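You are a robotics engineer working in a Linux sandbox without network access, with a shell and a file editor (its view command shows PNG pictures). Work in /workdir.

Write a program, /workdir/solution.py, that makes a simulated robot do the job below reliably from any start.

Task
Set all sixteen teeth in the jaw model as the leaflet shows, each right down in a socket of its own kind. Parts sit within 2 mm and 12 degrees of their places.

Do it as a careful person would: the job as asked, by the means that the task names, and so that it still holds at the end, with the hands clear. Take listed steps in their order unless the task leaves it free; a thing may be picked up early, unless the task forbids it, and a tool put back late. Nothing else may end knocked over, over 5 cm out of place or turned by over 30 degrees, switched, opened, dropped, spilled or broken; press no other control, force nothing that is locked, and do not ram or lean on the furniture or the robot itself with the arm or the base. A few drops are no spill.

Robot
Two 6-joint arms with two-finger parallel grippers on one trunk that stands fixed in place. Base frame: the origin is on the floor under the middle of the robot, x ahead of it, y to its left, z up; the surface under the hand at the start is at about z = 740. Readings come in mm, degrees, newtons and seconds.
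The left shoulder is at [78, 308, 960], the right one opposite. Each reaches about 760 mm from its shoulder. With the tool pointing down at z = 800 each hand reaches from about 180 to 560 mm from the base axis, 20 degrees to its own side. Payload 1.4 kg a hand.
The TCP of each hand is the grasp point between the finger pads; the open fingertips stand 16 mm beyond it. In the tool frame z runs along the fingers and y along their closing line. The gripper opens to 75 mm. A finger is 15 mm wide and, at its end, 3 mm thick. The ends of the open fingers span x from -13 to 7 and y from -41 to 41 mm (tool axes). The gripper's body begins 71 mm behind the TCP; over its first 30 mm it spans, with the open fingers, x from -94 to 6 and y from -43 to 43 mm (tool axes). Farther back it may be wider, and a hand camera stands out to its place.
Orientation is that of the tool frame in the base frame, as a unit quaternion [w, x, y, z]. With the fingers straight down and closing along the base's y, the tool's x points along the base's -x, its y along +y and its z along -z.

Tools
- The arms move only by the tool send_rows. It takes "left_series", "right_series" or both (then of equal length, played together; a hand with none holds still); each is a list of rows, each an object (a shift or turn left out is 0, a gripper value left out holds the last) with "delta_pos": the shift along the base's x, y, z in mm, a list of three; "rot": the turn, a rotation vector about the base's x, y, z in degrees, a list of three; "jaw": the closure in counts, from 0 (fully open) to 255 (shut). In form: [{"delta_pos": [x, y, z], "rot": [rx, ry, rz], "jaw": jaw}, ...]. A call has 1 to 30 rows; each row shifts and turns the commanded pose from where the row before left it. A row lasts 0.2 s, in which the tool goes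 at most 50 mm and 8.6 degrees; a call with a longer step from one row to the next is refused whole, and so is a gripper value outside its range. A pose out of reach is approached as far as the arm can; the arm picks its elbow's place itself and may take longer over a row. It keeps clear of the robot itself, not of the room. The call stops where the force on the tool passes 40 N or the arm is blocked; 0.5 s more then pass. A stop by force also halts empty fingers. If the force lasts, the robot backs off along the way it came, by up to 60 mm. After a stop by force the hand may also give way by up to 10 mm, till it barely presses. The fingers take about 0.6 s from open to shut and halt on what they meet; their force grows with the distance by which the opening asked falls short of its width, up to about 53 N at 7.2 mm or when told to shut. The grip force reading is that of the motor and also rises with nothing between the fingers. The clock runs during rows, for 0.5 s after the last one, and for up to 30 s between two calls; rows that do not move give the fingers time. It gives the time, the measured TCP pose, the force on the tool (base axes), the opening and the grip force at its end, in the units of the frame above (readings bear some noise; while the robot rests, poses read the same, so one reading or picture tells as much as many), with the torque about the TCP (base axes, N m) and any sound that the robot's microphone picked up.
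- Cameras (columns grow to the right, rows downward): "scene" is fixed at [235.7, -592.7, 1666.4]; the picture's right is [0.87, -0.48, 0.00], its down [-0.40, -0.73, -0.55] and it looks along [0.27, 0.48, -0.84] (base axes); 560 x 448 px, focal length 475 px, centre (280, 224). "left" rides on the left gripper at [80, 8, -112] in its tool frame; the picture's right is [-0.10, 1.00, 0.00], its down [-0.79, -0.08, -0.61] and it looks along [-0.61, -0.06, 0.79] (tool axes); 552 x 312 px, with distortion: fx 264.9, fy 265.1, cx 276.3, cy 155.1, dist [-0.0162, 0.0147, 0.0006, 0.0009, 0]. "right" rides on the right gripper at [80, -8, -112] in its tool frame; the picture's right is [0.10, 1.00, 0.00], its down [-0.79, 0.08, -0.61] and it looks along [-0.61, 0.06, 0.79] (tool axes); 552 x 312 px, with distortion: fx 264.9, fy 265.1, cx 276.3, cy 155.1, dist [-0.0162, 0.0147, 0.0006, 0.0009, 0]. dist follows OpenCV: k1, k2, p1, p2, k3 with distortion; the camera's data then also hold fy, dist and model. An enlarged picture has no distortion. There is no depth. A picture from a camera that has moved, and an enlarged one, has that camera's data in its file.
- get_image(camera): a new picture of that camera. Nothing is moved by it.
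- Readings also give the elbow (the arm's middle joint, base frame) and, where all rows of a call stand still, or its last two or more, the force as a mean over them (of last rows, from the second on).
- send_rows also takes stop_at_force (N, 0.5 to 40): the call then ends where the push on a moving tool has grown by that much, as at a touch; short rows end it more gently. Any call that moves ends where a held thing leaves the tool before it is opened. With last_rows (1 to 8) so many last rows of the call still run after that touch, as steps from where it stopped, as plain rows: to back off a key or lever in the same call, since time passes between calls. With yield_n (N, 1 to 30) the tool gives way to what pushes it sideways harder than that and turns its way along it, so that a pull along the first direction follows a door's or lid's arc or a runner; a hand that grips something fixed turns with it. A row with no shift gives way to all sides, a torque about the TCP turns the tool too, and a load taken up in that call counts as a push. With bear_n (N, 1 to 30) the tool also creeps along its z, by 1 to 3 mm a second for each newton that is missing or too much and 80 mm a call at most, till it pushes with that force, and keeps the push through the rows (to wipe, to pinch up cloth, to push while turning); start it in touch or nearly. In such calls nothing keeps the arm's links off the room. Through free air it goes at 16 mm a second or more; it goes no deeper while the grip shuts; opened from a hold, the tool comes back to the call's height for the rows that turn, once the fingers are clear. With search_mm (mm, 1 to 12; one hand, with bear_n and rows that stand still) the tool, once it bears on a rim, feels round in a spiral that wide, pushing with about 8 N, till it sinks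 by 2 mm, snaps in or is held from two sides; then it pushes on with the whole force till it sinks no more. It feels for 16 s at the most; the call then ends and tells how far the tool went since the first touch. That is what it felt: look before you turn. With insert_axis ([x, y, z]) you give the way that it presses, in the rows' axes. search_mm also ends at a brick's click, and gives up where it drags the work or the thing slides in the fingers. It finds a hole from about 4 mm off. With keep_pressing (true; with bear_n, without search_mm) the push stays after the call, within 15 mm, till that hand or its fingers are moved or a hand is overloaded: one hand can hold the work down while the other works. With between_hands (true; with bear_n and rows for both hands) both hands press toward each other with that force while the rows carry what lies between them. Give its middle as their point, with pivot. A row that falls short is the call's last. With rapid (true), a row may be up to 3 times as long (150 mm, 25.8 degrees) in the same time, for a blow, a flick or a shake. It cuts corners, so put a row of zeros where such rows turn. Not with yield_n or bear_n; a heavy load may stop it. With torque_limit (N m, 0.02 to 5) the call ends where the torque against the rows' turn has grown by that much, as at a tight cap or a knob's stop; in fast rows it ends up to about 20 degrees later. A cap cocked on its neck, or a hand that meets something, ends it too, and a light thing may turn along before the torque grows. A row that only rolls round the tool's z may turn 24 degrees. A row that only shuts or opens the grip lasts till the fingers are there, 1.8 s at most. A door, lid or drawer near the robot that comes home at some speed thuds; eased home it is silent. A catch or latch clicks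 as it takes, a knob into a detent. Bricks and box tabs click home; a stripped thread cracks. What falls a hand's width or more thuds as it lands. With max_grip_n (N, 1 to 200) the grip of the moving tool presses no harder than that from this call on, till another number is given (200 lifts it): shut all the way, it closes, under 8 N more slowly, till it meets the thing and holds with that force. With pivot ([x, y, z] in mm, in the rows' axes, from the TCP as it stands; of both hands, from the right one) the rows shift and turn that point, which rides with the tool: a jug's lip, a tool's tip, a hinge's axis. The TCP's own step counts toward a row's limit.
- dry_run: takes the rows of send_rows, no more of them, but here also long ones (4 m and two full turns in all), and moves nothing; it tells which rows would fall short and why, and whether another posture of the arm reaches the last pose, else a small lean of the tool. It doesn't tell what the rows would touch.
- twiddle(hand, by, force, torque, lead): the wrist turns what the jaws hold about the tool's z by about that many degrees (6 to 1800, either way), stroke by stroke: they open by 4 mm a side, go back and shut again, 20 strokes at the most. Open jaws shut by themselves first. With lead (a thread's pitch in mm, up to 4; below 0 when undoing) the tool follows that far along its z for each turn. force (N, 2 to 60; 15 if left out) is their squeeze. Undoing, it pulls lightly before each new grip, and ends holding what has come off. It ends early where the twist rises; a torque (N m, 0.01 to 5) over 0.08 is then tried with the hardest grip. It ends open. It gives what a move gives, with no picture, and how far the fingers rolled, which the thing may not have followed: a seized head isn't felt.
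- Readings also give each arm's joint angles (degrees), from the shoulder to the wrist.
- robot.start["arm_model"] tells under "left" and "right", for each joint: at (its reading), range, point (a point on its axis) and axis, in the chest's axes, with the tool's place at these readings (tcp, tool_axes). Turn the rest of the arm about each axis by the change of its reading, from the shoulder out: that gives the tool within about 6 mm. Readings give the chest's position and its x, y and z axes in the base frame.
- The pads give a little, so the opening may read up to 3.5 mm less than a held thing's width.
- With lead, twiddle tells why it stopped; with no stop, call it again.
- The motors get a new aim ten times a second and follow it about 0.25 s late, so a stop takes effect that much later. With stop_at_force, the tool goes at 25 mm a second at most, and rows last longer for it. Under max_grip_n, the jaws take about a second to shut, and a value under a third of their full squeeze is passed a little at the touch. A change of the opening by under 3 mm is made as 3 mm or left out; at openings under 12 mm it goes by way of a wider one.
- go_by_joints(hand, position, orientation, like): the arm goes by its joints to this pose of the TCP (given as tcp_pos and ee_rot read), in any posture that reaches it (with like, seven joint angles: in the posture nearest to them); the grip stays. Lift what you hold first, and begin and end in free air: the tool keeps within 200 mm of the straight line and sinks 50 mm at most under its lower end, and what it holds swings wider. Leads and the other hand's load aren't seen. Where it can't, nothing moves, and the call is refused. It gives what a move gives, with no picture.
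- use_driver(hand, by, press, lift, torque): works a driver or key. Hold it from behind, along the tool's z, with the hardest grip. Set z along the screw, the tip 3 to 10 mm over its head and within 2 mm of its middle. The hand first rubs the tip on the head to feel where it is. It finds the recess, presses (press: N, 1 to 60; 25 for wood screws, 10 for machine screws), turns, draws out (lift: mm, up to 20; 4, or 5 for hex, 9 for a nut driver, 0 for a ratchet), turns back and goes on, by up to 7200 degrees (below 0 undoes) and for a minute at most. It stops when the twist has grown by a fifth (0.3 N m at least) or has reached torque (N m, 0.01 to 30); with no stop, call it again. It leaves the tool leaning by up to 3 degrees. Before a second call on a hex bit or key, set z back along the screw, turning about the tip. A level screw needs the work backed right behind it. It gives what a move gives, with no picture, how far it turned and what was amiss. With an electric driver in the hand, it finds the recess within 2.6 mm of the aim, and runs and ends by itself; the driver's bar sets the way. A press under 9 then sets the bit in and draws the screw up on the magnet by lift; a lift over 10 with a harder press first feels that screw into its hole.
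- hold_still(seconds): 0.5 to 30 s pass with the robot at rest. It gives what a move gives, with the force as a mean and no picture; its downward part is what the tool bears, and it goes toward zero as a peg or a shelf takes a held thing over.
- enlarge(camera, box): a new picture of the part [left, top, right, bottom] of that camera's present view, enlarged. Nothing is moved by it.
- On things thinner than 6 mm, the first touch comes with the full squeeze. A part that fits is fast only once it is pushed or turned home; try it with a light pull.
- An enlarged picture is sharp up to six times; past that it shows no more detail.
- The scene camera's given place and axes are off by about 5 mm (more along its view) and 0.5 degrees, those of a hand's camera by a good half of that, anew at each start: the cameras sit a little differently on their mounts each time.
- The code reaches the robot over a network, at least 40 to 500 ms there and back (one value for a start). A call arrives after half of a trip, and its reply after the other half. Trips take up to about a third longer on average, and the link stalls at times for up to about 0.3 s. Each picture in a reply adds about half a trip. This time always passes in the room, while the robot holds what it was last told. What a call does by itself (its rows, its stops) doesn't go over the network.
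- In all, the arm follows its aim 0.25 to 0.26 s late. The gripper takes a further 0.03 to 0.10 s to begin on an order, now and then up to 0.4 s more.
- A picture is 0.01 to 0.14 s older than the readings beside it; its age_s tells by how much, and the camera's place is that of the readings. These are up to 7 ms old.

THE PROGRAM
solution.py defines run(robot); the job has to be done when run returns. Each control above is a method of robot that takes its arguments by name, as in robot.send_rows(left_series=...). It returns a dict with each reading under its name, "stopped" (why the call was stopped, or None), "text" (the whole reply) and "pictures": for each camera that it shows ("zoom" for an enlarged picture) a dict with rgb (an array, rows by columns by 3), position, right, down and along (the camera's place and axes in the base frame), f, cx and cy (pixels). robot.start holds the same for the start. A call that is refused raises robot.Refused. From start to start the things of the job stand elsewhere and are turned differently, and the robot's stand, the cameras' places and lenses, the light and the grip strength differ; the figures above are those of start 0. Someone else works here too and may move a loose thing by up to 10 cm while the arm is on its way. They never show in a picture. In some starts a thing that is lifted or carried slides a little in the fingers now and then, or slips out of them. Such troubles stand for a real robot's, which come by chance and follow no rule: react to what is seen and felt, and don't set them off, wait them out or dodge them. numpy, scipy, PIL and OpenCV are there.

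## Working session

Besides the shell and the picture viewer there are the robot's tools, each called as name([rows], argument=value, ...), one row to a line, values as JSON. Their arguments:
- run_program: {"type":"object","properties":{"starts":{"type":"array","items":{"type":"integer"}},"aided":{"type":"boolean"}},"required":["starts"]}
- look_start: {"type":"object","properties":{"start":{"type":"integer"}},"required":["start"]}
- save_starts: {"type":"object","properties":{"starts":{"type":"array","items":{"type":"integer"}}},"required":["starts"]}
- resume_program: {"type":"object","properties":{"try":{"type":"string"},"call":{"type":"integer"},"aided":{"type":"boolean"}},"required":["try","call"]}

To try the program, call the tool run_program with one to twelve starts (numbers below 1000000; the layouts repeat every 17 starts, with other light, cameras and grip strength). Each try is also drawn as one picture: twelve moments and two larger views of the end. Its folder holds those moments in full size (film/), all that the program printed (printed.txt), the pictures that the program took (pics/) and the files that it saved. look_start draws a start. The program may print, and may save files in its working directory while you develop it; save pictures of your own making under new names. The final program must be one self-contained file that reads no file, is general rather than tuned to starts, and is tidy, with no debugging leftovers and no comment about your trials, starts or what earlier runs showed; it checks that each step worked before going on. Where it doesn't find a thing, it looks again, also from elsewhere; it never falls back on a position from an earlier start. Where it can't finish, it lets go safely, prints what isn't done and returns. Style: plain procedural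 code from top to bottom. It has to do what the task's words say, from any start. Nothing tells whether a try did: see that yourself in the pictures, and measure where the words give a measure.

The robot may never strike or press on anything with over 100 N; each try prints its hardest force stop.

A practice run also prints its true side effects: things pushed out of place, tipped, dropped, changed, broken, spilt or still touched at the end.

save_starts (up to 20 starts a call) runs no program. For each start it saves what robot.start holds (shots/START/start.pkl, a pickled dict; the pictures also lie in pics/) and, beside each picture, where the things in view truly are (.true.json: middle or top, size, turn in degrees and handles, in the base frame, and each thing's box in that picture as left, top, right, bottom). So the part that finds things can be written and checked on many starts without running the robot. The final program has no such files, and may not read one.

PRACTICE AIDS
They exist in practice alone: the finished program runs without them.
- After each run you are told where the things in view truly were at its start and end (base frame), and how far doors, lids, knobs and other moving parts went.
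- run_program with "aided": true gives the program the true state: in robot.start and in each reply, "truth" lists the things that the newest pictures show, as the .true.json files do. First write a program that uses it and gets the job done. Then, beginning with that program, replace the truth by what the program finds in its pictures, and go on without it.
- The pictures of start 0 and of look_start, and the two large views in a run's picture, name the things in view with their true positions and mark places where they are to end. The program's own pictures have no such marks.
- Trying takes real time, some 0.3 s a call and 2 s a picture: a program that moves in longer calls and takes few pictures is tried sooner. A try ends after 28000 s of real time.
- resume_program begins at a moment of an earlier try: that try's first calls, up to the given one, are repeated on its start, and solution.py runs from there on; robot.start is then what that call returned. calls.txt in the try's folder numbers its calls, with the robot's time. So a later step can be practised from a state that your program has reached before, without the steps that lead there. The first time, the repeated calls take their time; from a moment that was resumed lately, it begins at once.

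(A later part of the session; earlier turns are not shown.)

View /workdir/pics/m.png

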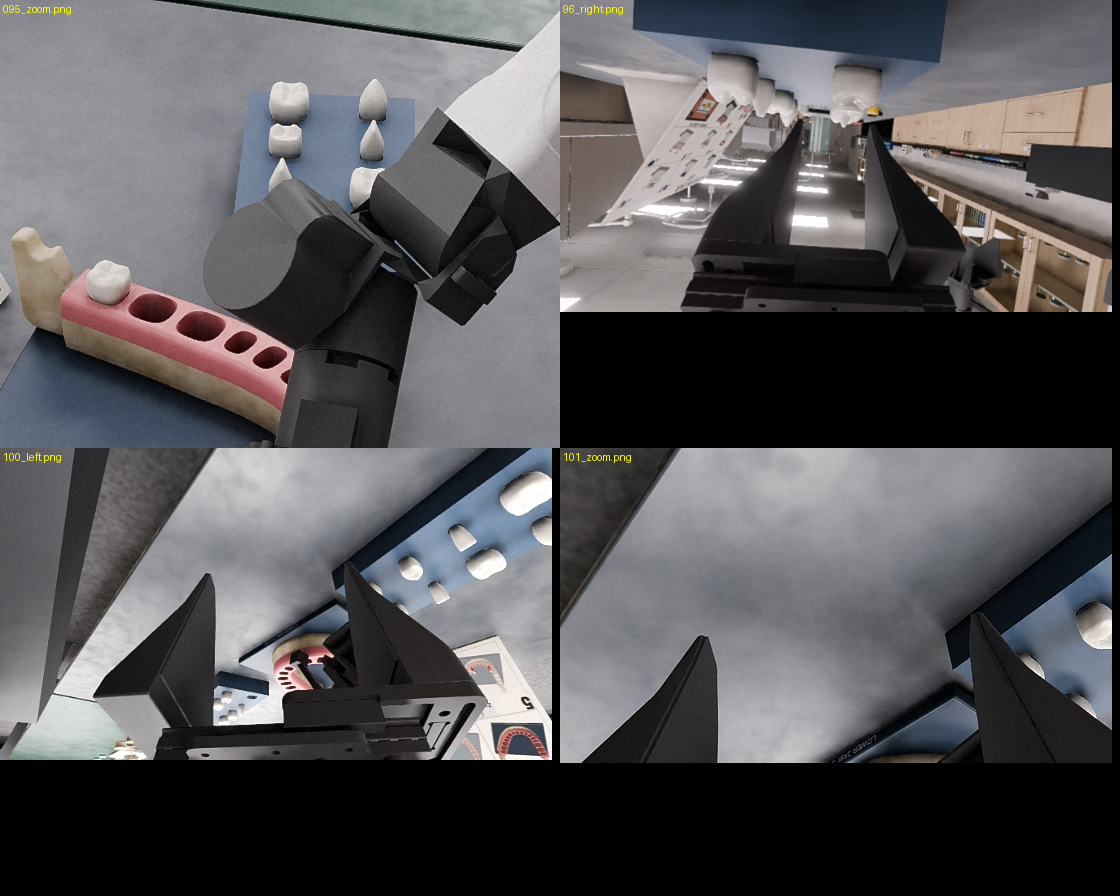

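```bash
cd /workdir && ls && cat build.sh && wc -l src/* && cmp solution.py dev/final_a.py && cat src/c_plan.py
```

```text
__pycache__
build.sh
dev
lay.py
mont.py
pics
runs
shots
solution.py
src
start0
#!/bin/bash
cd /workdir; cat src/a_model.py src/b_see.py src/c_plan.py src/d_move.py src/e_job.py > solution.py
for f in "$@"; do cat dev/$f.py >> solution.py; done
python3 -m py_compile solution.py && wc -l solution.py
  160 src/a_model.py
  353 src/b_see.py
  226 src/c_plan.py
  177 src/d_move.py
  549 src/e_job.py
 1465 total

# ---------------------------------------------------------------- room to move

def hand_points(hand, gap):
    """Points on the underside of fingers, gripper and camera, each with the clearance it needs."""
    points = []
    for z in np.linspace(16, -52, 18):
        back, thick = (np.interp(-z, -FINGER[:, 0], FINGER[:, k]) for k in (1, 2))
        points += [(x, side * (gap / 2 + y), z, 1.5)
                   for x in np.linspace(back, 7, 4) for y in (0, thick / 2, thick) for side in (1, -1)]
    for y in np.linspace(-1, 1, 9):
        points += [(x, y * (gap / 2 + 33), -55, 4) for x in np.linspace(-94, 8, 8)]
        points += [(x, y * half, z, 4) for x in (-94, 8) for half, z in ((gap / 2 + 33, -68), (45, -88))]
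    camera = np.array([83, 8 * SIDE[hand], -112])
    for way in itertools.product((-1, 0, 1), repeat=3):
        if any(way):
            points.append((*(camera + 16 * np.array(way) / np.linalg.norm(way)), 5))
    points += [(x, x * camera[1] / 83, -110, 4) for x in (10, 30, 50)]
    return np.array(points)


def swept_points(hand):
    points = hand_points(hand, max(W.gap[hand], 40))
    if W.held and W.held.hand == hand:
        points = np.vstack([points, np.pad(carry(thing('tooth'), root_points(W.held.kind)), ((0, 0), (0, 1)))])
    return points


def height_map(but=None):
    """The height of whatever stands on the table, in cells of 1 mm from x = 0, y = -900."""
    blocks = []

    def block(frame, x0, x1, y0, y1, top):
        blocks.append((top, carry(frame, [(x0, y0, 0), (x1, y0, 0), (x1, y1, 0), (x0, y1, 0)])))

    jaw = thing('jaw')
    block(jaw, -40, 220, -132, 132, BASE_Z)
    for distance, height in ((250, 60), (270, 160), (305, 280)):   # the leaflet leans back behind the jaw
        block(jaw, distance, 600, -900, 900, TABLE_Z + height)
    for side in (1, -1):
        block(jaw, 186, 236, side * 88, side * 128, GUM_Z + 30)
        block(jaw, 145, 600, side * 485, side * 900, TABLE_Z + 280)   # the bench beyond the work counts as taken
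    for tray in TRAYS:
        block(thing(tray), -TRAY_HALF[0] - 2, TRAY_HALF[0] + 2, -TRAY_HALF[1] - 2, TRAY_HALF[1] + 2, TRAY_Z)
    for hole in W.holes:
        frame = seat(hole)
        if hole.body == 'jaw':
            a, b = np.add(MOUTH[hole.kind], 9)
            block(frame, -a, a, -b, b, GUM_Z)
        if hole.full and hole is not but:
            for (_, a0, b0), (z, a1, b1) in zip(CROWN[hole.kind], CROWN[hole.kind][1:]):
                blocks.append((frame[2, 3] + z, carry(frame, rings([(0, max(a0, a1) + 1, max(b0, b1) + 1)]))))
    if W.loose and W.loose is not but:
        points = carry(thing('tooth'), tooth_points(W.loose.kind))
        blocks.append((points[:, 2].max(), cv2.convexHull(points[:, :2].astype(np.float32))[:, 0]))
    heights = np.full((1100, 1800), TABLE_Z, np.float32)
    for top, corners in sorted(blocks, key=lambda item: item[0]):
        cv2.fillPoly(heights, [np.round(corners[:, 1::-1] + [900, 0]).astype(np.int32)], float(top))
    return heights


def height_at(heights, points):
    return heights[np.clip(points[..., 0] + 0.5, 0, 1099).astype(int), np.clip(points[..., 1] + 900.5, 0, 1799).astype(int)]


def clearance(heights, frames, points):
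    """For each tool pose, the least height by which the points clear things, beyond what they need."""
    at = points[:, :3] @ frames[:, :3, :3].transpose(0, 2, 1) + frames[:, None, :3, 3]
    return (at[..., 2] - points[:, 3] - height_at(heights, at)).min(1)


def tightness(room):
    """A cost that is small while there is room, steep once the margin is eaten into, and then infinite."""
    return np.where(room > -3, np.exp(-np.maximum(room, 0) / 4) - 8 * np.minimum(room, 0), np.inf)


def reach_cost(hand, frames, least=3):
    """The joints' limits hold for the readings and for the true angles alike."""
    read, spare = read_joints(hand, frames, 5)
    angles = abs(np.array([read, joints(hand, frames)[0]]) - [0, 0, 0, 0, 90, 0]).max(0)
    return 1.5 * tightness(np.minimum(spare - least, ([80, 110, 135, 85, 78, 114] - angles).min(-1)))


def pose_cost(hand, frames, rise, heights, gap):
    """The cost of working at each tool pose, coming down to it from rise above; higher where a grip has failed."""
    cost = reach_cost(hand, frames) + reach_cost(hand, raised(frames, rise), 2) / 2
    for failed in W.failed:
        cost += 8 * (abs(frames - failed)[:, :3] < [0.4, 0.4, 0.4, 15]).all((1, 2))
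    fine = np.isfinite(cost)
    if fine.any():
        points = hand_points(hand, gap)
        tips, rest = (clearance(heights, frames[fine], points[which]) for which in (points[:, 2] > -5, points[:, 2] <= -5))
        cost[fine] += tightness(np.where(tips > 0, rest, np.minimum(tips, rest)))
    return cost


# ---------------------------------------------------------------- choosing grips

HALF_TURN = flat(0, 0, 0, 180)
PAD = np.array([0.5, 0, 11])   # the spot between the pads that takes the crown
# A grip: across the tooth (0) or along the row (1), pitch, roll.
GRIPS = np.array(list(itertools.product((0, 1), range(-15, 67, 3), (0, -5, 5, -10, 10, -15, 15))))
GRIP_HEIGHT = {WISDOM: (9, 10), MOLAR: (10, 11), PREMOLAR: (11, 12), CANINE: (10.5, 16), INCISOR: (9, 21.5)}
GRIP_COST = 1.5 * GRIPS[:, 0] + ((GRIPS[:, 1] - 15) / 40) ** 2 + 0.3 * abs(GRIPS[:, 2])
# A way to let go: height over the seat, lean, twist.
RELEASES = sorted(((0.12 * lift + 0.4 * lean + 0.15 * abs(twist), lift, lean, twist)
                   for lift in (4, 9, 13, 17) for lean in (0, 7) for twist in (0, -8, 8)))


def grip_poses(kind):
    """The tool's pose in the tooth's frame for every grip."""
    frames = []
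    for axis, pitch, roll in GRIPS:
        rotation = pointing(90 * axis, pitch, roll)
        corners = np.array([(x, y * (width(kind, axis) / 2 + 8), 16) for x in (-6, 7) for y in (1, -1)])
        height = max(GRIP_HEIGHT[kind][axis], 2.5 - ((corners - PAD) @ rotation[2]).min())
        frames.append(pose([0, 0, height] - rotation @ PAD, rotation))
    return np.array(frames)


def pick_costs(hand, hole, grips):
    """For every grip on the tooth in this hole: its cost and the tooth's frame to use (it has two like sides)."""
    heights, costs = height_map(hole), np.zeros((2, len(grips)))
    for k, flip in enumerate((np.eye(4), HALF_TURN)):
        for axis in (0, 1):
            own = GRIPS[:, 0] == axis
            costs[k, own] = pose_cost(hand, seat(hole) @ flip @ grips[own], 38, heights, width(hole.kind, axis) + 10)
    return costs.min(0), np.array([np.eye(4), HALF_TURN])[costs.argmin(0)]


def place_costs(hand, hole, grips, gap, heights):
    """For every grip: the cost of the best way to let go into this hole, and the tooth's pose in the hole's frame."""
    best, frames = np.full(len(grips), np.inf), np.tile(np.eye(4), (len(grips), 1, 1))
    across = abs(grips[:, 1, 1]) > abs(grips[:, 0, 1])
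    for (base, lift, lean, twist), flip, axis in itertools.product(RELEASES, (0, 180), (0, 1)):
        todo = np.nonzero((best > base) & (across != axis))[0]
        if len(todo):
            tooth = flat(0, 0, 0, flip + twist) @ nudge([0, 0, 0, lean * axis, -lean * (1 - axis), 0]) @ pose((0, 0, lift))
            cost = base + pose_cost(hand, seat(hole) @ tooth @ grips[todo], 34 - lift, heights, gap[todo].max() + 6)
            better = cost < best[todo]
            best[todo[better]], frames[todo[better]] = cost[better], tooth
    return best, frames


def holes_of(kind, in_jaw, full):
    return [hole for hole in W.holes if hole.kind == kind and (hole.body == 'jaw') == in_jaw and hole.full == full]


def best_move(kind, sources, targets):
    """The next move from a source to a target, such that the others still find one each. A loose tooth is the first source."""
    grips, heights = grip_poses(kind), height_map(W.loose)
    gap = np.array([width(kind, axis) for axis in GRIPS[:, 0]])
    table, moves = np.full((len(sources), len(targets)), 999.0), {}
    for hand in SIDE:
        picks = [pick_costs(hand, hole, grips) for hole in sources]
        some = np.nonzero(np.isfinite([cost for cost, _ in picks]).any(0))[0]
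        for j, target in enumerate(targets):
            placing = place_costs(hand, target, grips[some], gap[some], heights)[0]
            for i, (picking, flips) in enumerate(picks):
                total = picking[some] + placing + GRIP_COST[some]
                if len(some) and total.min() < table[i, j]:
                    k = some[total.argmin()]
                    table[i, j] = total.min()
                    moves[i, j] = SimpleNamespace(hand=hand, source=sources[i], target=target, grip=flips[k] @ grips[k],
                                                  opening=gap[k] + 10, width=gap[k], cost=total.min())
    pairs = [pair for pair in zip(*linear_sum_assignment(table)) if pair in moves and (pair[0] == 0 or not W.loose)]
    return min((moves[pair] for pair in pairs), key=lambda move: move.cost - 10 * move.target.frame[0, 3], default=None)


# Turns of the tool in the room for gripping a loose tooth anyhow, and for laying one down.
ATTITUDES = np.array(list(itertools.product(range(0, 360, 15), range(-30, 51, 10), (0, -15, 15, -30, 30))))
TURNS = np.array([pointing(*attitude) for attitude in ATTITUDES])


def laying_costs(hand, kind, tooth):
    """Tool poses that put a tooth, held so, on a free spot of the table, and their costs. Its root should face the arm."""
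    heights, shoulder = height_map(W.loose), np.array([60, SIDE[hand] * 300, TABLE_Z])
    spots = np.array([(x, SIDE[hand] * y, TABLE_Z) for x in (325, 350) for y in range(0, 261, 20)])
    reach = np.linalg.norm(spots - shoulder, axis=1)
    room = cv2.distanceTransform((heights <= TABLE_Z).astype(np.uint8), cv2.DIST_L2, 3)
    beyond = height_at(room, spots + 50 * (spots - shoulder) / reach[:, None])
    spot = spots[np.argmin(3 * np.maximum(85 - beyond, 0) + abs(reach - 330) + abs(spots[:, 1]) / 4)]
    frames = np.array([pose(spot - rotation @ tooth[:3, 3], rotation) for rotation in TURNS[ATTITUDES[:, 2] == 0]])
    points = np.vstack([hand_points(hand, 40)[:24], np.pad(carry(tooth, tooth_points(kind)), ((0, 0), (0, 1)))])
    frames[:, 2, 3] += 3 - clearance(np.full_like(heights, TABLE_Z), frames, points)
    axes = frames[:, :3, :3] @ tooth[:3, 2]
    askew = np.arccos(np.clip(axes @ (spot - shoulder) / np.linalg.norm(spot - shoulder), -1, 1))
    return frames, pose_cost(hand, frames, 60, heights, 50) + 4 * askew + 20 * (axes[:, 2] - 0.15) ** 2


def cheapest(moves, extras):
    """The move that costs least with its extra cost added, or None."""
    costs = [move.cost + min(extra, 999) if move else np.inf for move, extra in zip(moves, extras)]
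    return moves[np.argmin(costs)] if moves else None


def fetching_move(loose, brush):
    """A grip on a loose tooth that is good enough to lay it down better. The fingers may come so many mm closer to walls."""
    frame, heights, moves = seat(loose), cv2.erode(height_map(loose), np.ones((2 * brush + 1,) * 2)), []
    points = carry(frame, tooth_points(loose.kind))
    lengthwise = (TURNS[:, :, 1] @ frame[:3, 2]) ** 2
    middles = frame[:3, 3] + np.outer(10 - 10 * lengthwise ** 2, frame[:3, 2])
    spans = np.einsum('kpi,ki->kp', points - middles[:, None], TURNS[:, :, 1])
    middles += TURNS[:, :, 1] * ((spans.max(1) + spans.min(1)) / 2)[:, None]
    openings = np.minimum(4 * np.ceil((np.ptp(spans, axis=1) + 8 + abs(ATTITUDES[:, 2]) / 4) / 4), 75)
    base = 12 * lengthwise * (1 - lengthwise) + 3 * lengthwise + abs(ATTITUDES[:, 2]) / 8
    for hand, lift, opening in itertools.product(SIDE, (0, 3), np.unique(openings)):
        own = np.nonzero(openings == opening)[0]
        frames = np.array([pose(middles[k] + [0, 0, lift] - TURNS[k] @ PAD, TURNS[k]) for k in own])
        costs = base[own] + lift / 3 + pose_cost(hand, frames, 45, heights, opening)
        moves += [SimpleNamespace(hand=hand, source=loose, target=None, grip=inverse(frame) @ goal,
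                                  opening=opening, width=None, cost=cost)
                  for goal, cost in zip(frames, costs) if np.isfinite(cost)]
    moves = sorted(moves, key=lambda move: move.cost)[:30]
    laying = [laying_costs(move.hand, loose.kind, inverse(move.grip))[1].min() for move in moves]
    return cheapest(moves, np.divide(laying, 2))


def plan(kind):
    """What to move next: a loose tooth first, and by way of a tray or the table where no grip leads to a socket."""
    waiting, sockets, spare = holes_of(kind, False, True), holes_of(kind, True, False), holes_of(kind, False, False)
    if not W.loose:
        return waiting and (best_move(kind, waiting, sockets) or best_move(kind, waiting, spare))
    moves = [best_move(kind, [W.loose] + waiting, sockets), best_move(kind, [W.loose], spare),
             fetching_move(W.loose, 0) or fetching_move(W.loose, 3)]
    return cheapest(moves, (0, 6, 15 + 25 * W.times_laid))
```

```bash
cd /workdir && cat src/d_move.py
```

```text
# ---------------------------------------------------------------- moving

class Trouble(Exception):
    """A step has not worked."""


def note(reply):
    for hand in SIDE:
        w, *rest = reply[hand + '_ee_rot']
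        W.read[hand] = pose(reply[hand + '_tcp_pos'], Rotation.from_quat([*rest, w]).as_matrix())
        q = joints(hand, W.read[hand])[0]
        W.play[hand] = np.clip(W.play[hand] + (q - W.q.get(hand, q)) / 2, -PLAY, PLAY)
        W.q[hand] = q
        W.gap[hand] = reply[hand + '_finger_gap']
    return reply


def tool(hand):
    """Where the tool truly is."""
    return true_tool(hand, W.q[hand] - W.play[hand], W.x)


def apart(a, b):
    """How far apart two poses are; a millimetre of height counts as 0.4 and a degree as 0.7."""
    return np.hypot(np.linalg.norm((a - b)[:3, 3] * [1, 1, 0.4]), 0.7 * np.linalg.norm(turn_of(a[:3, :3] @ b[:3, :3].T)))


def follow(hand, frames, pace=40):
    """Command these poses one after the other. False if the arm was stopped."""
    rows = []
    for frame in frames:
        shift, spin = frame[:3, 3] - W.command[hand][:3, 3], turn_of(frame[:3, :3] @ W.command[hand][:3, :3].T)
        count = int(max(np.linalg.norm(shift) / pace, np.linalg.norm(spin) / 7)) + 1
        rows += [{'delta_pos': (shift / count).tolist(), 'rot': (spin / count).tolist()}] * count
        W.command[hand] = frame
    for first in range(0, len(rows), 30):
        reply = note(W.robot.send_rows(**{hand + '_series': rows[first:first + 30]}))
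        stopped = reply['stopped'] or 'out of reach' in reply['text']
        dropped = W.held and W.held.hand == hand and (W.gap[hand] < 7 or 'left the tool' in reply['text'])
        if stopped or dropped:
            W.command[hand] = W.read[hand]
        if dropped:
            W.held, W.astray = None, tool(hand)[:3, 3]
            raise Trouble('the tooth slipped from the fingers')
        if stopped:
            return False
    return True


def steer(hand, *goals, pace=12):
    """Move the tool straight to each goal, with a lead for what the soft joints have lately lagged."""
    W.lag[hand] += 0.55 * (np.clip(joints(hand, W.command[hand])[0] - W.q[hand], -2, 2) - W.lag[hand])
    way = [read_joints(hand, within_reach(hand, goal))[0] + W.lag[hand] for goal in goals]
    return follow(hand, [forward(hand, np.clip(q, *LIMITS)) for q in way], pace)


def settle(hand, goal, within=1.0, tries=4):
    """Steer to the goal until the soft joints have truly got there."""
    for _ in range(tries):
        if apart(tool(hand), goal) < within:
            break
        if not steer(hand, goal):
            raise Trouble('the hand met something')


def within_reach(hand, goal):
    """The goal, drawn back toward the shoulder as far as the arm needs."""
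    for _ in range(5):
        missing = 2 - read_joints(hand, goal)[1]
        way = np.array([60, SIDE[hand] * 300]) - goal[:2, 3]
        goal = pose((*(max(missing, 0) * way / np.linalg.norm(way)), 0)) @ goal
    return goal


def route(hand, start, end):
    """A way through joint space from start to end, lifted at the shoulder as far as needed to clear everything."""
    heights, points = np.maximum(cv2.dilate(height_map(), np.ones((13, 13))), GUM_Z + 25), swept_points(hand)
    options = []
    for lift in (0, 4, 8, 12, 17, 23, 30):
        corners = [start, end]
        corners[1:1] = [q + [0, -lift, 0, np.clip(84 - q[3], 0, lift), 0, 0] for q in corners]
        legs = [np.linspace(a, b, int(np.max(abs(b - a) / [3, 3, 3, 5, 5, 5])) + 2)[1:] for a, b in zip(corners, corners[1:])]
        frames = np.array([true_tool(hand, q, W.x) for q in np.linspace(corners[1], corners[2], 40)])
        room = clearance(heights, frames, points).min()
        options.append((room, np.vstack(legs if lift else legs[1:2])))
        if room > 15:
            break
    return max(options, key=lambda option: option[0])[1]


def travel(hand, goal=None, q=None):
    """Swing through free air to a pose of the tool, or to these joint readings."""
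    if hand != W.active:
        other, W.active = W.active, hand
        if other:
            park(other)
    end = read_joints(hand, within_reach(hand, goal))[0] if q is None else q
    way, W.lag[hand] = route(hand, joints(hand, W.command[hand])[0], end), np.zeros(6)
    if not follow(hand, [forward(hand, np.clip(q, *LIMITS)) for q in way]):
        raise Trouble('the arm was stopped on its way')


def park(hand):
    end = joints(hand, pose((170, SIDE[hand] * 500, 1010), pointing(SIDE[hand] * 60, 0)))[0]
    follow(hand, [forward(hand, q) for q in route(hand, joints(hand, W.command[hand])[0], end)])


def set_gap(hand, gap):
    note(W.robot.send_rows(**{hand + '_series': [{'jaw': int(round(255 * (1 - min(gap, 75) / 75)))}]}))


def let_go(hand, rise):
    """Open the fingers a little and draw them up."""
    set_gap(hand, W.gap[hand] + 7)
    W.held = None
    steer(hand, raised(tool(hand), rise), pace=8)


# ---------------------------------------------------------------- looking

WIDE, CLOSE = (0, 0, 552, 312), (104, 0, 448, 195)


def take(camera, box=None):
    if box is None:
        return develop(camera, W.robot.get_image(camera=camera)['pictures'][camera], 0)
    return develop(camera, W.robot.enlarge(camera=camera, box=list(box))['pictures']['zoom'], W.gap.get(camera, 0))


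def view_pose(hand, point, distance, pitch=0, swing=0):
    """A tool pose whose camera has the point just above the fingertips in its picture."""
    radial = np.degrees(np.arctan2(point[1] - SIDE[hand] * 300, point[0] - 60))
    frames, costs = [], []
    for yaw, lean, further in itertools.product((0, -20, 20), range(-15, 60, 5), (0, -40, 40)):
        rotation = pointing(radial + swing + yaw, lean)
        camera = point - (distance + further) * rotation @ [-0.39, 0, 0.92]
        frames.append(pose(camera - rotation @ W.mount[hand][:3, 3], rotation))
        costs.append(abs(yaw) / 10 + abs(lean - pitch) / 5 + abs(further) / 20)
    frames = np.array(frames)
    costs = costs + reach_cost(hand, frames, 10) + 999 * (clearance(height_map(), frames, hand_points(hand, 75)) < 40)
    return frames[costs.argmin()] if costs.min() < 999 else None


def look_at(hand, point, distance, pitch=0, swing=0):
    goal = view_pose(hand, np.asarray(point, float), distance, pitch, swing)
    if goal is None:
        raise Trouble('no view of the place')
    travel(hand, goal)
    return take(hand, WIDE)


def foreground(shot):
    """The fingers and what they hold."""
    holding = W.held and W.held.hand == shot.camera
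    return hand_parts(shot) + (cover(tooth_parts('held', W.held.kind)) if holding else [])


def scene_parts(shot, body):
    return body_parts(body) + foreground(shot)


def refresh(shot, body, tries=20):
    """Correct the belief by what the shot shows of a body. False if the two do not match."""
    result = best_fit(shot, scene_parts(shot, body), 0.65, tries)
    matches = result.share >= (0.35 if body == W.checked else 0.5)   # just after a check from afar, a dim view will do
    if matches:
        accept(result)
    return matches


def track(hand, body, box):
    shot = take(hand, box)
    if not refresh(shot, body):
        W.unsure = body
        raise Trouble('the ' + body + ' does not look as expected')
    return shot
```

```bash
cd /workdir && cat src/e_job.py
```

```text
# ---------------------------------------------------------------- finding the things

def begin(robot):
    start = robot.start
    vars(W).clear()
    W.robot, W.read, W.gap, W.q, W.last_q, W.random = robot, {}, {}, {}, {}, np.random.default_rng(0)
    W.play, W.lag = ({hand: np.zeros(6) for hand in SIDE} for _ in range(2))
    note(start)
    W.command, W.tooth = dict(W.read), np.eye(4)
    W.active = None                         # the hand at work
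    W.held = W.loose = W.astray = None      # the tooth in hand; one that lies about; where one was lost
    W.unsure = W.checked = None             # a body to be looked for again; one that just has been
    W.found, W.measured = set(), set()      # bodies whose place is known; hands whose camera's place is
    W.failed, W.times_laid = [], 0          # tool poses of grips that have failed; how often the tooth was laid down
    W.gains = {camera: grey_gains(picture['rgb']) for camera, picture in start['pictures'].items()}
    W.mount = {hand: inverse(W.read[hand]) @ picture_pose(start['pictures'][hand]) for hand in SIDE}
    W.x, W.cov = np.zeros(_ends[-1]), np.diag(np.square(np.concatenate(list(SPREAD.values()))))
    W.holes = [SimpleNamespace(body='jaw', kind=kind, frame=flat(x, side * y, 0, side * yaw), full=False)
               for side in (1, -1) for kind, x, y, yaw in SOCKETS]
    W.holes += [SimpleNamespace(body=tray, kind=WISDOM, frame=flat(x, y, 0, 0), full=True)
                for tray in TRAYS for x, y in TRAY_HOLES]
    W.x[SLOT['jaw']] = 520, 0, GUM_Z, 0
    for tray in TRAYS:
        W.x[SLOT[tray]] = 520, 0, TRAY_Z, 0


def measure_camera(hand):
    """Find where the hand's camera sits, from the fingertips in its picture."""
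    shot = take(hand, (138, 50, 414, 206))
    result = fit(shot, hand_parts(shot, 'finger'), None, (12, 9, 6, 4, 3, 2, 1.5))
    if result.share > 0.75:
        accept(result)
    return result.share > 0.75


def name_teeth(shot, tray):
    """How well each kind of crown matches each hole of a tray."""
    scores = []
    for hole in W.holes:
        if hole.body == tray:
            row = []
            for kind in ORDER:
                lines = outlines(shot, [hole_part(hole, kind, True)] + hand_parts(shot), W.x)
                offsets = np.concatenate([find_edges(shot, line, 3) / line.scale for line in lines] + [[np.nan] * 5])
                row.append(np.nan_to_num(np.exp(-offsets ** 2 / 2)).mean())
            scores.append(row)
    return np.array(scores)


def middle_of(body):
    return carry(thing(body), (80 * (body == 'jaw'), 0, 0))


def nearer_hand(point):
    return 'left' if point[1] > thing('jaw')[1, 3] / 2 else 'right'


def study(hand, body, distance, pitch):
    """Look at a body from afar and fix its place. The shot, or None if the picture does not match."""
    shot = look_at(hand, middle_of(body), distance, pitch)
    if hand not in W.measured and measure_camera(hand):
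        W.measured.add(hand)
    result = lock_on(shot, body, (body_parts(body) if body == 'jaw' else [rim_part(body)]) + foreground(shot))
    if result.share > 0.7:
        accept(result)
        return shot
    return None


def find(body, shots, span, yaws):
    """Find a body in these pictures, else in new ones from both hands, and confirm it from close by."""
    middle = W.x[SLOT[body]]
    others = [(middle_of(other), 190 if 'jaw' in (body, other) else 130) for other in W.found - {body}]
    for pitch in (10, 25, None):
        believe(body, likeliest(shots, W.x, body, span, yaws, others)[SLOT[body]], SPREAD[body])
        hand = nearer_hand(middle_of(body))
        shot = view_pose(hand, middle_of(body), 350) is not None and study(hand, body, 350, 0)
        if shot:
            W.found.add(body)
            return shot
        W.x[SLOT[body]] = middle
        if pitch:
            shots = [look_at(hand, (480, SIDE[hand] * y, TRAY_Z), 420, pitch) for hand in SIDE for y in (100, 350)]
    raise Trouble('the ' + body + ' is not to be found')


def find_again(hand, body):
    """Check the place of the jaw or a tray from afar, and search for it if it has been moved."""
    drift(hand + ' joints', 0.5 ** 2)
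    drift(hand + ' stretch', 4 ** 2)
    drift(body, np.square(SPREAD[body]))
    if not study(hand, body, 350, 0):
        find(body, [look_at(hand, middle_of(body), 420, 10)], 150, W.x[SLOT[body]][3] + np.arange(-45, 46, 3))


def measure_stretch(hand):
    """Watch the jaw while the elbow straightens, to learn how the arm's error changes."""
    x, y, _ = middle_of('jaw') - [60, SIDE[hand] * 300, 0]
    for elbow in ELBOWS[1:]:
        shoulder = 73 - 0.46 * elbow
        travel(hand, q=np.array([-SIDE[hand] * np.degrees(np.arctan2(y, x)), shoulder, elbow, 165 - shoulder - elbow, 90, 0]))
        refresh(take(hand, WIDE), 'jaw')


def survey():
    """Find the jaw and the trays, and tell the teeth apart."""
    shots = [develop('scene', W.robot.start['pictures']['scene'], 0)]
    for hand in SIDE:
        park(hand)
    shots.append(take('scene'))
    find('jaw', shots, 330, np.arange(-45, 46, 3))
    scores = []
    for tray in TRAYS:
        shot = find(tray, shots, 600, np.arange(-180, 0, 4))
        views = [shot, study(shot.camera, tray, 300, 25)]
        scores.append(sum(name_teeth(view, tray) for view in views if view))
        for distance, pitch in ((380, 0), (300, 35)):
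            study(shot.camera, 'jaw', distance, pitch)
        measure_stretch(shot.camera)
    kinds = [hole.kind for hole in W.holes if hole.body == 'jaw']
    choice = linear_sum_assignment(-np.vstack(scores)[:, [ORDER.index(kind) for kind in kinds]])[1]
    for hole, k in zip([hole for hole in W.holes if hole.body != 'jaw'], choice):
        hole.kind = kinds[k]


# ---------------------------------------------------------------- finding a tooth that is astray

PATCH = np.mgrid[-42:43:3, -42:43:3, 0:1][..., 0].transpose(1, 2, 0)   # points across a line of sight


def values_at(shot, image, points):
    """An image's values where the shot shows these points of the room; 0 outside the picture."""
    uv = pixels(shot, carry(inverse(camera_pose(shot, W.x)), points))
    column, row = np.clip(uv + 1, 0, shot.size + 1).astype(int).T
    return cv2.copyMakeBorder(image.astype(np.float32), 1, 1, 1, 1, cv2.BORDER_CONSTANT)[row, column]


def resting_poses(kind):
    """The ways a tooth comes to rest on a level place: on its root, on its crown or on a side."""
    ways = [(yaw, tilt, 0) for tilt in (0, 180) for yaw in range(0, 180, 45)]
    ways += [(yaw, 80, roll) for yaw in range(0, 360, 15) for roll in (0, 90)]
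    turns = [turn([0, 0, yaw]) @ turn([0, tilt, 0]) @ turn([0, 0, roll]) for yaw, tilt, roll in ways]
    return np.array([pose((0, 0, -(tooth_points(kind) @ rotation[2]).min()), rotation) for rotation in turns])


def resting_points(shot, middle, span):
    """Points on the table and on what stands on it, within span of the middle, that the shot may show."""
    heights, points = height_map(), []
    grid = np.mgrid[-span:span:4, -span:span:4, 0:1].reshape(3, -1).T + middle * [1, 1, 0]
    for level in LEVELS:
        near = cv2.dilate((heights == level).astype(np.uint8), np.ones((21, 21)))
        points.append(grid[height_at(near, grid) > 0] + [0, 0, level])
    points = np.vstack(points)
    sight = camera_pose(shot, W.x)[:3, 3] - points
    rays = points + np.linspace(10, 70, 7)[:, None, None] * sight / sight[:, 2:]
    return points[(height_at(heights, rays) < rays[..., 2] + 25).all(0) & (values_at(shot, shot.rgb[..., 1], points) > 0)]


def known_crowns(shot):
    """An image that is 1 where the shot shows a tooth that stands in a hole."""
    image = np.zeros(shot.size[::-1], np.float32)
    for hole in W.holes:
        seen = carry(in_camera(shot, hole.body, W.x) @ hole.frame, crown_points(hole.kind))
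        if hole.full and seen[:, 2].min() > 15:
            cv2.fillConvexPoly(image, cv2.convexHull(np.round(pixels(shot, seen)).astype(np.int32)), 1)
    return image


def silhouette(kind, frame):
    """A tooth at this pose as seen along z on the patch: 1 on its crown, 2 on its root."""
    image = np.zeros(PATCH.shape[:2], np.uint8)
    for label, points in [(1, crown_points(kind)), (2, root_points(kind))][::1 if frame[2, 2] > 0 else -1]:
        points = carry(frame, points)
        cells = points[:, 1::-1] / (3 + points[:, 2:] / 90) + len(image) // 2
        cv2.fillConvexPoly(image, cv2.convexHull(np.round(16 * cells).astype(np.int32)), label, shift=4)
    return image


def averaging(masks):
    """A matrix that turns patches into their means over each mask."""
    return (masks / (masks.sum((1, 2), keepdims=True) + 1e-9)).reshape(len(masks), -1).T.astype(np.float32)


def standing_out(patches, masks, noise):
    """For each patch and mask, how cleanly the patch is higher inside the mask than round it; 1 at best."""
    inner = averaging(masks)
    outer = averaging(np.array([cv2.dilate(mask.astype(np.uint8), np.ones((5, 5))) for mask in masks]) - masks)
    variance = patches ** 2 @ (inner + outer) / 2 - (patches @ (inner + outer) / 2) ** 2
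    return patches @ (inner - outer) / 2 / np.sqrt(abs(variance) + noise ** 2)


def free_guesses(shot, kind, middle, span):
    """The resting poses near the middle at which the shot most looks like the tooth, each with the root's length."""
    points, poses = resting_points(shot, middle, span), resting_poses(kind)
    layers = np.dstack([shot.looks['crown'], shot.looks['tan'], known_crowns(shot)])
    sight = points - camera_pose(shot, W.x)[:3, 3]
    bearings = np.degrees(np.arctan2(sight[:, 1], sight[:, 0]))
    slopes = np.round(np.degrees(np.arccos(-sight[:, 2] / np.linalg.norm(sight, axis=1))), -1)
    scores = np.zeros((len(points), len(poses)))
    for slope in np.unique(slopes):
        own, view = slopes == slope, pose((0, 0, 15), turn([0, 180 - slope, 0]))
        labels = np.array([silhouette(kind, inverse(view) @ frame) for frame in poses])
        turns = Rotation.from_euler('z', -bearings[own, None], degrees=True).as_matrix()
        spots = (carry(view, PATCH.reshape(-1, 3)) @ turns + points[own, None]).reshape(-1, 3)
        white, tan, taken = values_at(shot, layers, spots).T.reshape(3, own.sum(), -1)
        crown, root = standing_out(white, labels == 1, 10), standing_out(tan, labels == 2, 0.03)
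        shown = np.minimum((labels == 2).sum((1, 2)) / 20, 1)
        scores[own] = crown + shown * (root - abs(crown - root) / 2) + 0.3 * (1 - shown) - taken @ averaging(labels == 1)
    guesses = []
    while scores.size and scores.max() > 0.7 and len(guesses) < 5:
        i, k = np.unravel_index(scores.argmax(), scores.shape)
        guesses.append(flat(*points[i], bearings[i]) @ poses[k])
        shifted, tilted = np.linalg.norm(points - points[i], axis=1), np.linalg.norm((poses - poses[k])[:, :3, 2], axis=1)
        scores[shifted[:, None] + 20 * tilted < 30] = 0
    return [(frame @ flat(0, 0, 0, roll), ROOT) for frame in guesses for roll in (0, 90)]


def hole_guesses(shots, middle, span):
    """Poses of a tooth in those empty holes near the middle that show something bright, each with what shows of its root."""
    images = [shot.looks['crown'] - 70 * shot.looks['gum'] + 99 * shot.looks['bare root'] for shot in shots]
    guesses = []
    for hole in W.holes:
        crown = carry(seat(hole), [(0, 0, 12)])
        bright = [values_at(shot, image, crown) > 70 for shot, image in zip(shots, images)]
        if not hole.full and all(bright) and np.linalg.norm((crown[0] - middle)[:2]) < span:
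            guesses += [(raised(seat(hole), height), height) for height in (0, 8, 16)]
    return guesses


def fit_loose(shots, kind, middle, span):
    """The best guess at a loose tooth near the middle, fitted to the shots in turn; the belief stays as it was."""
    guesses = hole_guesses(shots, middle, span) + [guess for shot in shots for guess in free_guesses(shot, kind, middle, span)]
    before, best = (W.x, W.cov), SimpleNamespace(share=0)
    others = np.array([carry(seat(hole), (0, 0, 10)) for hole in W.holes if hole.full] + [(0, 0, 0)])
    for frame, root in guesses:
        W.x, W.cov, W.tooth = before[0].copy(), before[1].copy(), frame
        W.loose, shares = SimpleNamespace(body='tooth', kind=kind, frame=np.eye(4), full=True, root=root, walls=[]), []
        believe('tooth', 0, [6, 6, 6, 15, 15, 15] if root == ROOT else [3, 3, 4, 10, 10, 15])
        for shot in shots:
            drift('tooth', 0.7 ** 2)
            result = fit(shot, scene_parts(shot, 'tooth'), None, (8, 5, 3.5, 2.5, 2, 1.5))
            W.x, W.cov = result.x, result.cov
            shares.append(result.share * min(result.count / 35, 1))
        crown, share = carry(thing('tooth'), (0, 0, 10)), np.mean(sorted(shares)[-3:])
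        if share > best.share and np.linalg.norm(others - crown, axis=1).min() > 12:
            best = SimpleNamespace(share=share, x=W.x, cov=W.cov, tooth=W.tooth, loose=W.loose, place=thing('tooth')[:3, 3])
    (W.x, W.cov), W.loose = before, None
    return best


def rest_loose():
    """Where crown or root of the loose tooth come close to what is under them, they lie on it."""
    heights = height_map(W.loose)
    for points in (crown_points(W.loose.kind), root_points(W.loose.kind)[24:]):
        lowest = points[[carry(thing('tooth'), points)[:, 2].argmin()]]
        at = carry(thing('tooth'), lowest)[0]
        if abs(at[2] - height_at(heights, at)) < 7:
            slope = np.array([carry(thing('tooth', W.x + step), lowest)[0, 2] - at[2] for step in np.eye(len(W.x))])
            gain = W.cov @ slope / (slope @ W.cov @ slope + 0.5 ** 2)
            W.x, W.cov = W.x + gain * (height_at(heights, at) - at[2]), W.cov - np.outer(gain, slope @ W.cov)


def view_of(point, distance, pitch=0, swing=0):
    """A shot of the point from whichever hand can take it, fitted to the nearest of jaw and trays; or None."""
    for hand in sorted(SIDE, key=lambda hand: hand != nearer_hand(point)):
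        if view_pose(hand, point, distance, pitch, swing) is not None:
            if W.gap[hand] < 70:
                set_gap(hand, 75)
            shot = look_at(hand, point, distance, pitch, swing)
            refresh(shot, min(W.found, key=lambda body: np.linalg.norm(middle_of(body) - point)), 4)
            return shot
    return None


def measure_tooth(kind, place, first):
    """Look closely from three sides at what may be the tooth. True if it is; it then counts as loose, or as in its hole."""
    shots = [first] + [shot for pitch, swing in ((0, -30), (30, 0), (15, 35)) if (shot := view_of(place, 230, pitch, swing))]
    seen = fit_loose(shots, kind, place, 44)
    if seen.share < 0.5:
        return False
    W.x, W.cov, W.tooth, W.loose, W.astray, W.checked = seen.x, seen.cov, seen.tooth, seen.loose, None, 'tooth'
    for hole in W.holes:
        off = inverse(seat(hole)) @ thing('tooth')
        if hole.kind == kind and not hole.full and np.linalg.norm(off[:3, 3]) < 4 and abs(off[0, 0]) > 0.9 and off[2, 2] > 0.97:
            hole.full = True
            hole.full = hole.body != 'jaw' or is_seated(hole, shots)
            W.loose = None if hole.full else W.loose
            return True
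        if off[2, 3] < -10 and np.linalg.norm(off[:3, 3]) < 95:
            W.loose.walls.append(wall_part(hole))
    if W.loose.root == ROOT:
        rest_loose()
    return True


def search_table(kind):
    """Search the table for the tooth that is astray, beginning where it was last."""
    last, tried = np.append(W.astray[:2], TRAY_Z), [np.zeros(3)]
    others = [np.array([x, y, TRAY_Z]) for x in (290, 400, 510, 620) for y in np.linspace(-480, 480, 6)]
    others += [carry(thing('jaw'), (x, y, -40)) for x, y in ((60, 0), (150, 0), (130, 130), (130, -130))]
    for point in [last] + sorted(others, key=lambda point: np.linalg.norm(point - last)):
        shot = view_of(point, 330)
        if shot:
            seen = fit_loose([shot], kind, point, 240)
            if seen.share > 0.5 and sum(np.linalg.norm(tried - seen.place, axis=1) < 25) < 2:
                tried.append(seen.place)
                if measure_tooth(kind, seen.place, shot):
                    return True
    return False


def find_tooth(kind):
    """Search for the tooth, and once more after making sure that jaw and trays are where they were."""
    if search_table(kind):
        return True
    for body in sorted(W.found):
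        find_again(nearer_hand(middle_of(body)), body)
    return search_table(kind)


# ---------------------------------------------------------------- checking seats

def looks_seated(shot, hole):
    """Whether the shot shows this socket's crown where it belongs, and nothing of its root."""
    lines = [line for line in outlines(shot, scene_parts(shot, 'jaw'), W.x) if line.part.hole is hole]
    if not lines or lines[0].share < 0.25:
        return False
    neck = rings([np.multiply(CROWN[hole.kind][0], 0.85) + [z, 0, 0] for z in (1.5, 3, 5)])
    return agreement(shot, lines)[0] > 0.35 and values_at(shot, shot.looks['bare root'], carry(seat(hole), neck)).sum() < 3


def is_seated(hole, shots):
    """Judge by these shots and, while they leave a doubt, by closer ones from other sides."""
    more = (view_of(seat(hole)[:3, 3], 200, 20, swing) for swing in (0, -45, 45))
    return any(shot and looks_seated(shot, hole) for shot in itertools.chain(shots, more))


def check_seat(hole, shots):
    if not is_seated(hole, shots):
        hole.full, W.astray = False, seat(hole)[:3, 3]
    return hole.full


# ---------------------------------------------------------------- picking and placing

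def see_held(shot, rolls=(0,)):
    """Find how the tooth sits in the fingers. It may have slid, or be rolled otherwise than was thought."""
    parts, thought, best = tooth_parts('held', W.held.kind) + hand_parts(shot), W.tooth, None
    for roll, slid in [(0, False)] * (len(rolls) == 1) + [(roll, True) for roll in rolls]:
        W.tooth = thought @ flat(0, 0, 0, roll)
        believe('tooth', 0, [3, 1, 3, 4, 7, 4] if slid else [1, 0.7, 1, 2, 2, 1])
        result = best_fit(shot, parts, 0.65, 6) if slid else fit(shot, parts)
        offsets = [find_edges(shot, line, 2) / line.scale for line in result.lines if line.part.look == 'root']
        misfit = abs(np.ptp(carry(W.tooth, crown_points(W.held.kind))[:, 1]) - SQUEEZE - W.gap[shot.camera])
        doubt = slid + roll / 180 + max(misfit - 0.7, 0)
        result.score = np.nan_to_num(np.exp(-np.concatenate(offsets + [[np.nan]]) ** 2 / 0.5)).mean() - 0.15 * doubt
        if best is None or result.score > best.score:
            best, best.tooth = result, thing('tooth', result.x) if slid else thought
            best.x[SLOT['tooth']] *= not slid
    W.tooth = best.tooth
    accept(best)


def staging(hand, goal, point):
    """A pose near the goal, with room round it, from which the hand's camera has the point well in its picture."""
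    back = goal[:3, :3] @ [1, 0, -1] * [1, 1, 0]
    back /= np.linalg.norm(back)
    options = np.array(list(itertools.product(range(0, 150, 15), (-15, 0, 15, 45), (0, 7, 14, 21))))
    frames = np.array([pose(goal[:3, 3] + distance * back + [0, 0, up], turn(tilt * np.cross(back, (0, 0, 1))) @ goal[:3, :3])
                       for distance, up, tilt in options])
    seen = np.array([carry(inverse(frame @ W.mount[hand]), point) for frame in frames])
    room = clearance(cv2.dilate(height_map(), np.ones((17, 17))), frames, swept_points(hand))
    costs = (abs(options) @ [1 / 60, 1 / 15, 1 / 7] + reach_cost(hand, frames, 5) + np.maximum(12 - room, 0)
             + 30 * np.maximum(-0.3 - seen[:, 1] / seen[:, 2], 0))
    return frames[costs.argmin()]


def pick(move):
    hand, hole = move.hand, move.source

    def goal(height):
        return raised(seat(hole) @ move.grip, height)

    clear = max(44, GUM_Z + 35 - goal(0)[2, 3]) if W.loose else 44
    W.failed.append(goal(0))
    set_gap(hand, move.opening)
    travel(hand, staging(hand, goal(clear + 11), seat(hole)[:3, 3]))
    track(hand, hole.body, WIDE)
    steer(hand, goal(clear), goal(26))
    track(hand, hole.body, CLOSE)
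    settle(hand, goal(24), 1.5)
    hole.full, W.astray = False, seat(hole)[:3, 3]
    steer(hand, goal(1))
    settle(hand, goal(0))
    note(W.robot.send_rows(**{hand + '_series': [{'jaw': 255}]}, max_grip_n=25))
    misfit = abs(move.width - SQUEEZE - W.gap[hand]) if move.width else 0
    if W.gap[hand] < 9 or misfit > (6 if W.loose else 3.6):
        raise Trouble('the fingers did not close on the tooth')
    W.failed.pop()
    W.tooth, rolls = inverse(tool(hand)) @ seat(hole), (0, 90) if W.loose or misfit > 2 else (0,)
    W.tooth[1, 3] -= carry(W.tooth, (0, 0, 10))[1] * bool(move.width)
    W.held, W.loose, W.astray = SimpleNamespace(hand=hand, kind=hole.kind, target=move.target), None, None
    believe('tooth', 0, SPREAD['tooth'])
    steer(hand, raised(tool(hand), clear), pace=8)
    if move.target:
        see_held(take(hand, CLOSE), rolls)


def insert(hand, hole, release):
    """Lower the held tooth into the hole until it is at the pose of release, and let go."""
    lift = np.linalg.norm(release[:3, 3])

    def goal(height, aside=(0, 0)):
        return seat(hole) @ pose((*aside, 0)) @ release @ pose((0, 0, height - lift)) @ inverse(thing('tooth'))

    def left():
        return tool(hand)[2, 3] - goal(lift)[2, 3]

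    hover = max(34, 22 + (seat(hole) - goal(0) @ W.mount[hand])[2, 3])   # the camera has to see over the rim
    travel(hand, staging(hand, goal(hover + 46), seat(hole)[:3, 3]))
    track(hand, hole.body, WIDE)
    steer(hand, goal(hover + 34), goal(hover + 6))
    for aside in ((0, 0), (0, 0), (3, 0), (-3, 0), (0, 3), (0, -3)):
        for _ in range(3):
            before = goal(hover)[:2, 3] - tool(hand)[:2, 3]
            see_held(track(hand, hole.body, CLOSE))
            correction = np.linalg.norm(goal(hover)[:2, 3] - tool(hand)[:2, 3] - before)
            settle(hand, goal(hover, aside))
            if correction < 3:
                break
        if hover > 34:
            settle(hand, goal(34, aside))
        if steer(hand, goal(33, aside), goal(lift, aside), pace=6) and left() < 11:
            settle(hand, goal(lift), 2, 1)
        if left() < 6:
            hole.full, W.checked, W.times_laid = True, None, 0
            let_go(hand, 42)
            return
        steer(hand, goal(hover + 6))
    W.held.target = None
    raise Trouble('the tooth does not go in')


def lay_down(hand):
    """Lay the held tooth on the table, to be gripped anew."""
    frames, costs = laying_costs(hand, W.held.kind, thing('tooth'))
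    if np.isinf(costs.min()):
        raise Trouble('there is no place to lay the tooth down')
    goal = frames[costs.argmin()]
    travel(hand, raised(goal, 80))
    steer(hand, raised(goal, 6))
    settle(hand, goal, 2, 2)
    W.astray = carry(goal @ thing('tooth'), (0, 0, 0))
    W.times_laid += 1
    let_go(hand, 60)


def place():
    """Put the held tooth in its planned hole; failing that in a tray, or on the table."""
    hand, heights = W.held.hand, height_map()
    for hole in [W.held.target] + holes_of(W.held.kind, False, False) if W.held.target else []:
        cost, release = place_costs(hand, hole, inverse(thing('tooth'))[None], np.array([W.gap[hand]]), heights)
        if np.isfinite(cost[0]):
            insert(hand, hole, release[0])
            shot = take(hand, CLOSE)
            if hole.body == 'jaw' and not check_seat(hole, [shot] if refresh(shot, 'jaw') else []):
                raise Trouble('the tooth is not right down in its socket')
            return
    lay_down(hand)


# ---------------------------------------------------------------- the job

def back_off():
    """After trouble: get the hand clear, and look again for what has come into doubt."""
    hand = W.active
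    if W.loose:
        W.astray, W.loose = thing('tooth')[:3, 3], None
    if not W.held:
        set_gap(hand, W.gap[hand] + 10)
    if tool(hand)[2, 3] < GUM_Z + 70:
        steer(hand, raised(tool(hand), GUM_Z + 80 - tool(hand)[2, 3]))
    body, W.unsure = W.unsure, None
    if body in W.found:
        find_again(hand, body)
        W.checked = body


def set_teeth(kind):
    """Fill all sockets of this kind."""
    for _ in range(40):
        if not holes_of(kind, True, False):
            return True
        try:
            if W.held:
                place()
            elif W.astray is not None:
                if not find_tooth(kind):
                    print(f'{kind}: the tooth is not to be found')
                    return False
            elif move := plan(kind):
                pick(move)
                place()
            else:
                print(f'{kind}: no hand can bring the tooth to a socket')
                return False
        except Trouble as trouble:
            print(f'{kind}: {trouble}')
            back_off()
    return not holes_of(kind, True, False)


def inspect_jaw():
    """Look the jaw over from both sides, and set again any tooth that is not right."""
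    doubtful = [hole for hole in W.holes if hole.body == 'jaw']
    for side in (1, -1):
        shot = view_of(carry(thing('jaw'), (70, side * 60, 0)), 270, 20)
        doubtful = [hole for hole in doubtful if not (shot and looks_seated(shot, hole))]
    for hole in doubtful:
        if not check_seat(hole, []) and not set_teeth(hole.kind):
            break


def work():
    survey()
    if all(set_teeth(kind) for kind in ORDER):
        inspect_jaw()


def empty_hands():
    if W.held:
        lay_down(W.held.hand)


def clear_hands():
    if W.active:
        park(W.active)


def run(robot):
    begin(robot)
    for step in (work, empty_hands, clear_hands):
        try:
            step()
        except (Trouble, robot.Refused) as trouble:
            print('Stopped:', trouble)
    missing = [f'{len(holes_of(kind, True, False))} x {kind}' for kind in ORDER if holes_of(kind, True, False)]
    print('Not set: ' + ', '.join(missing) if missing else 'All sixteen teeth are set.')
```

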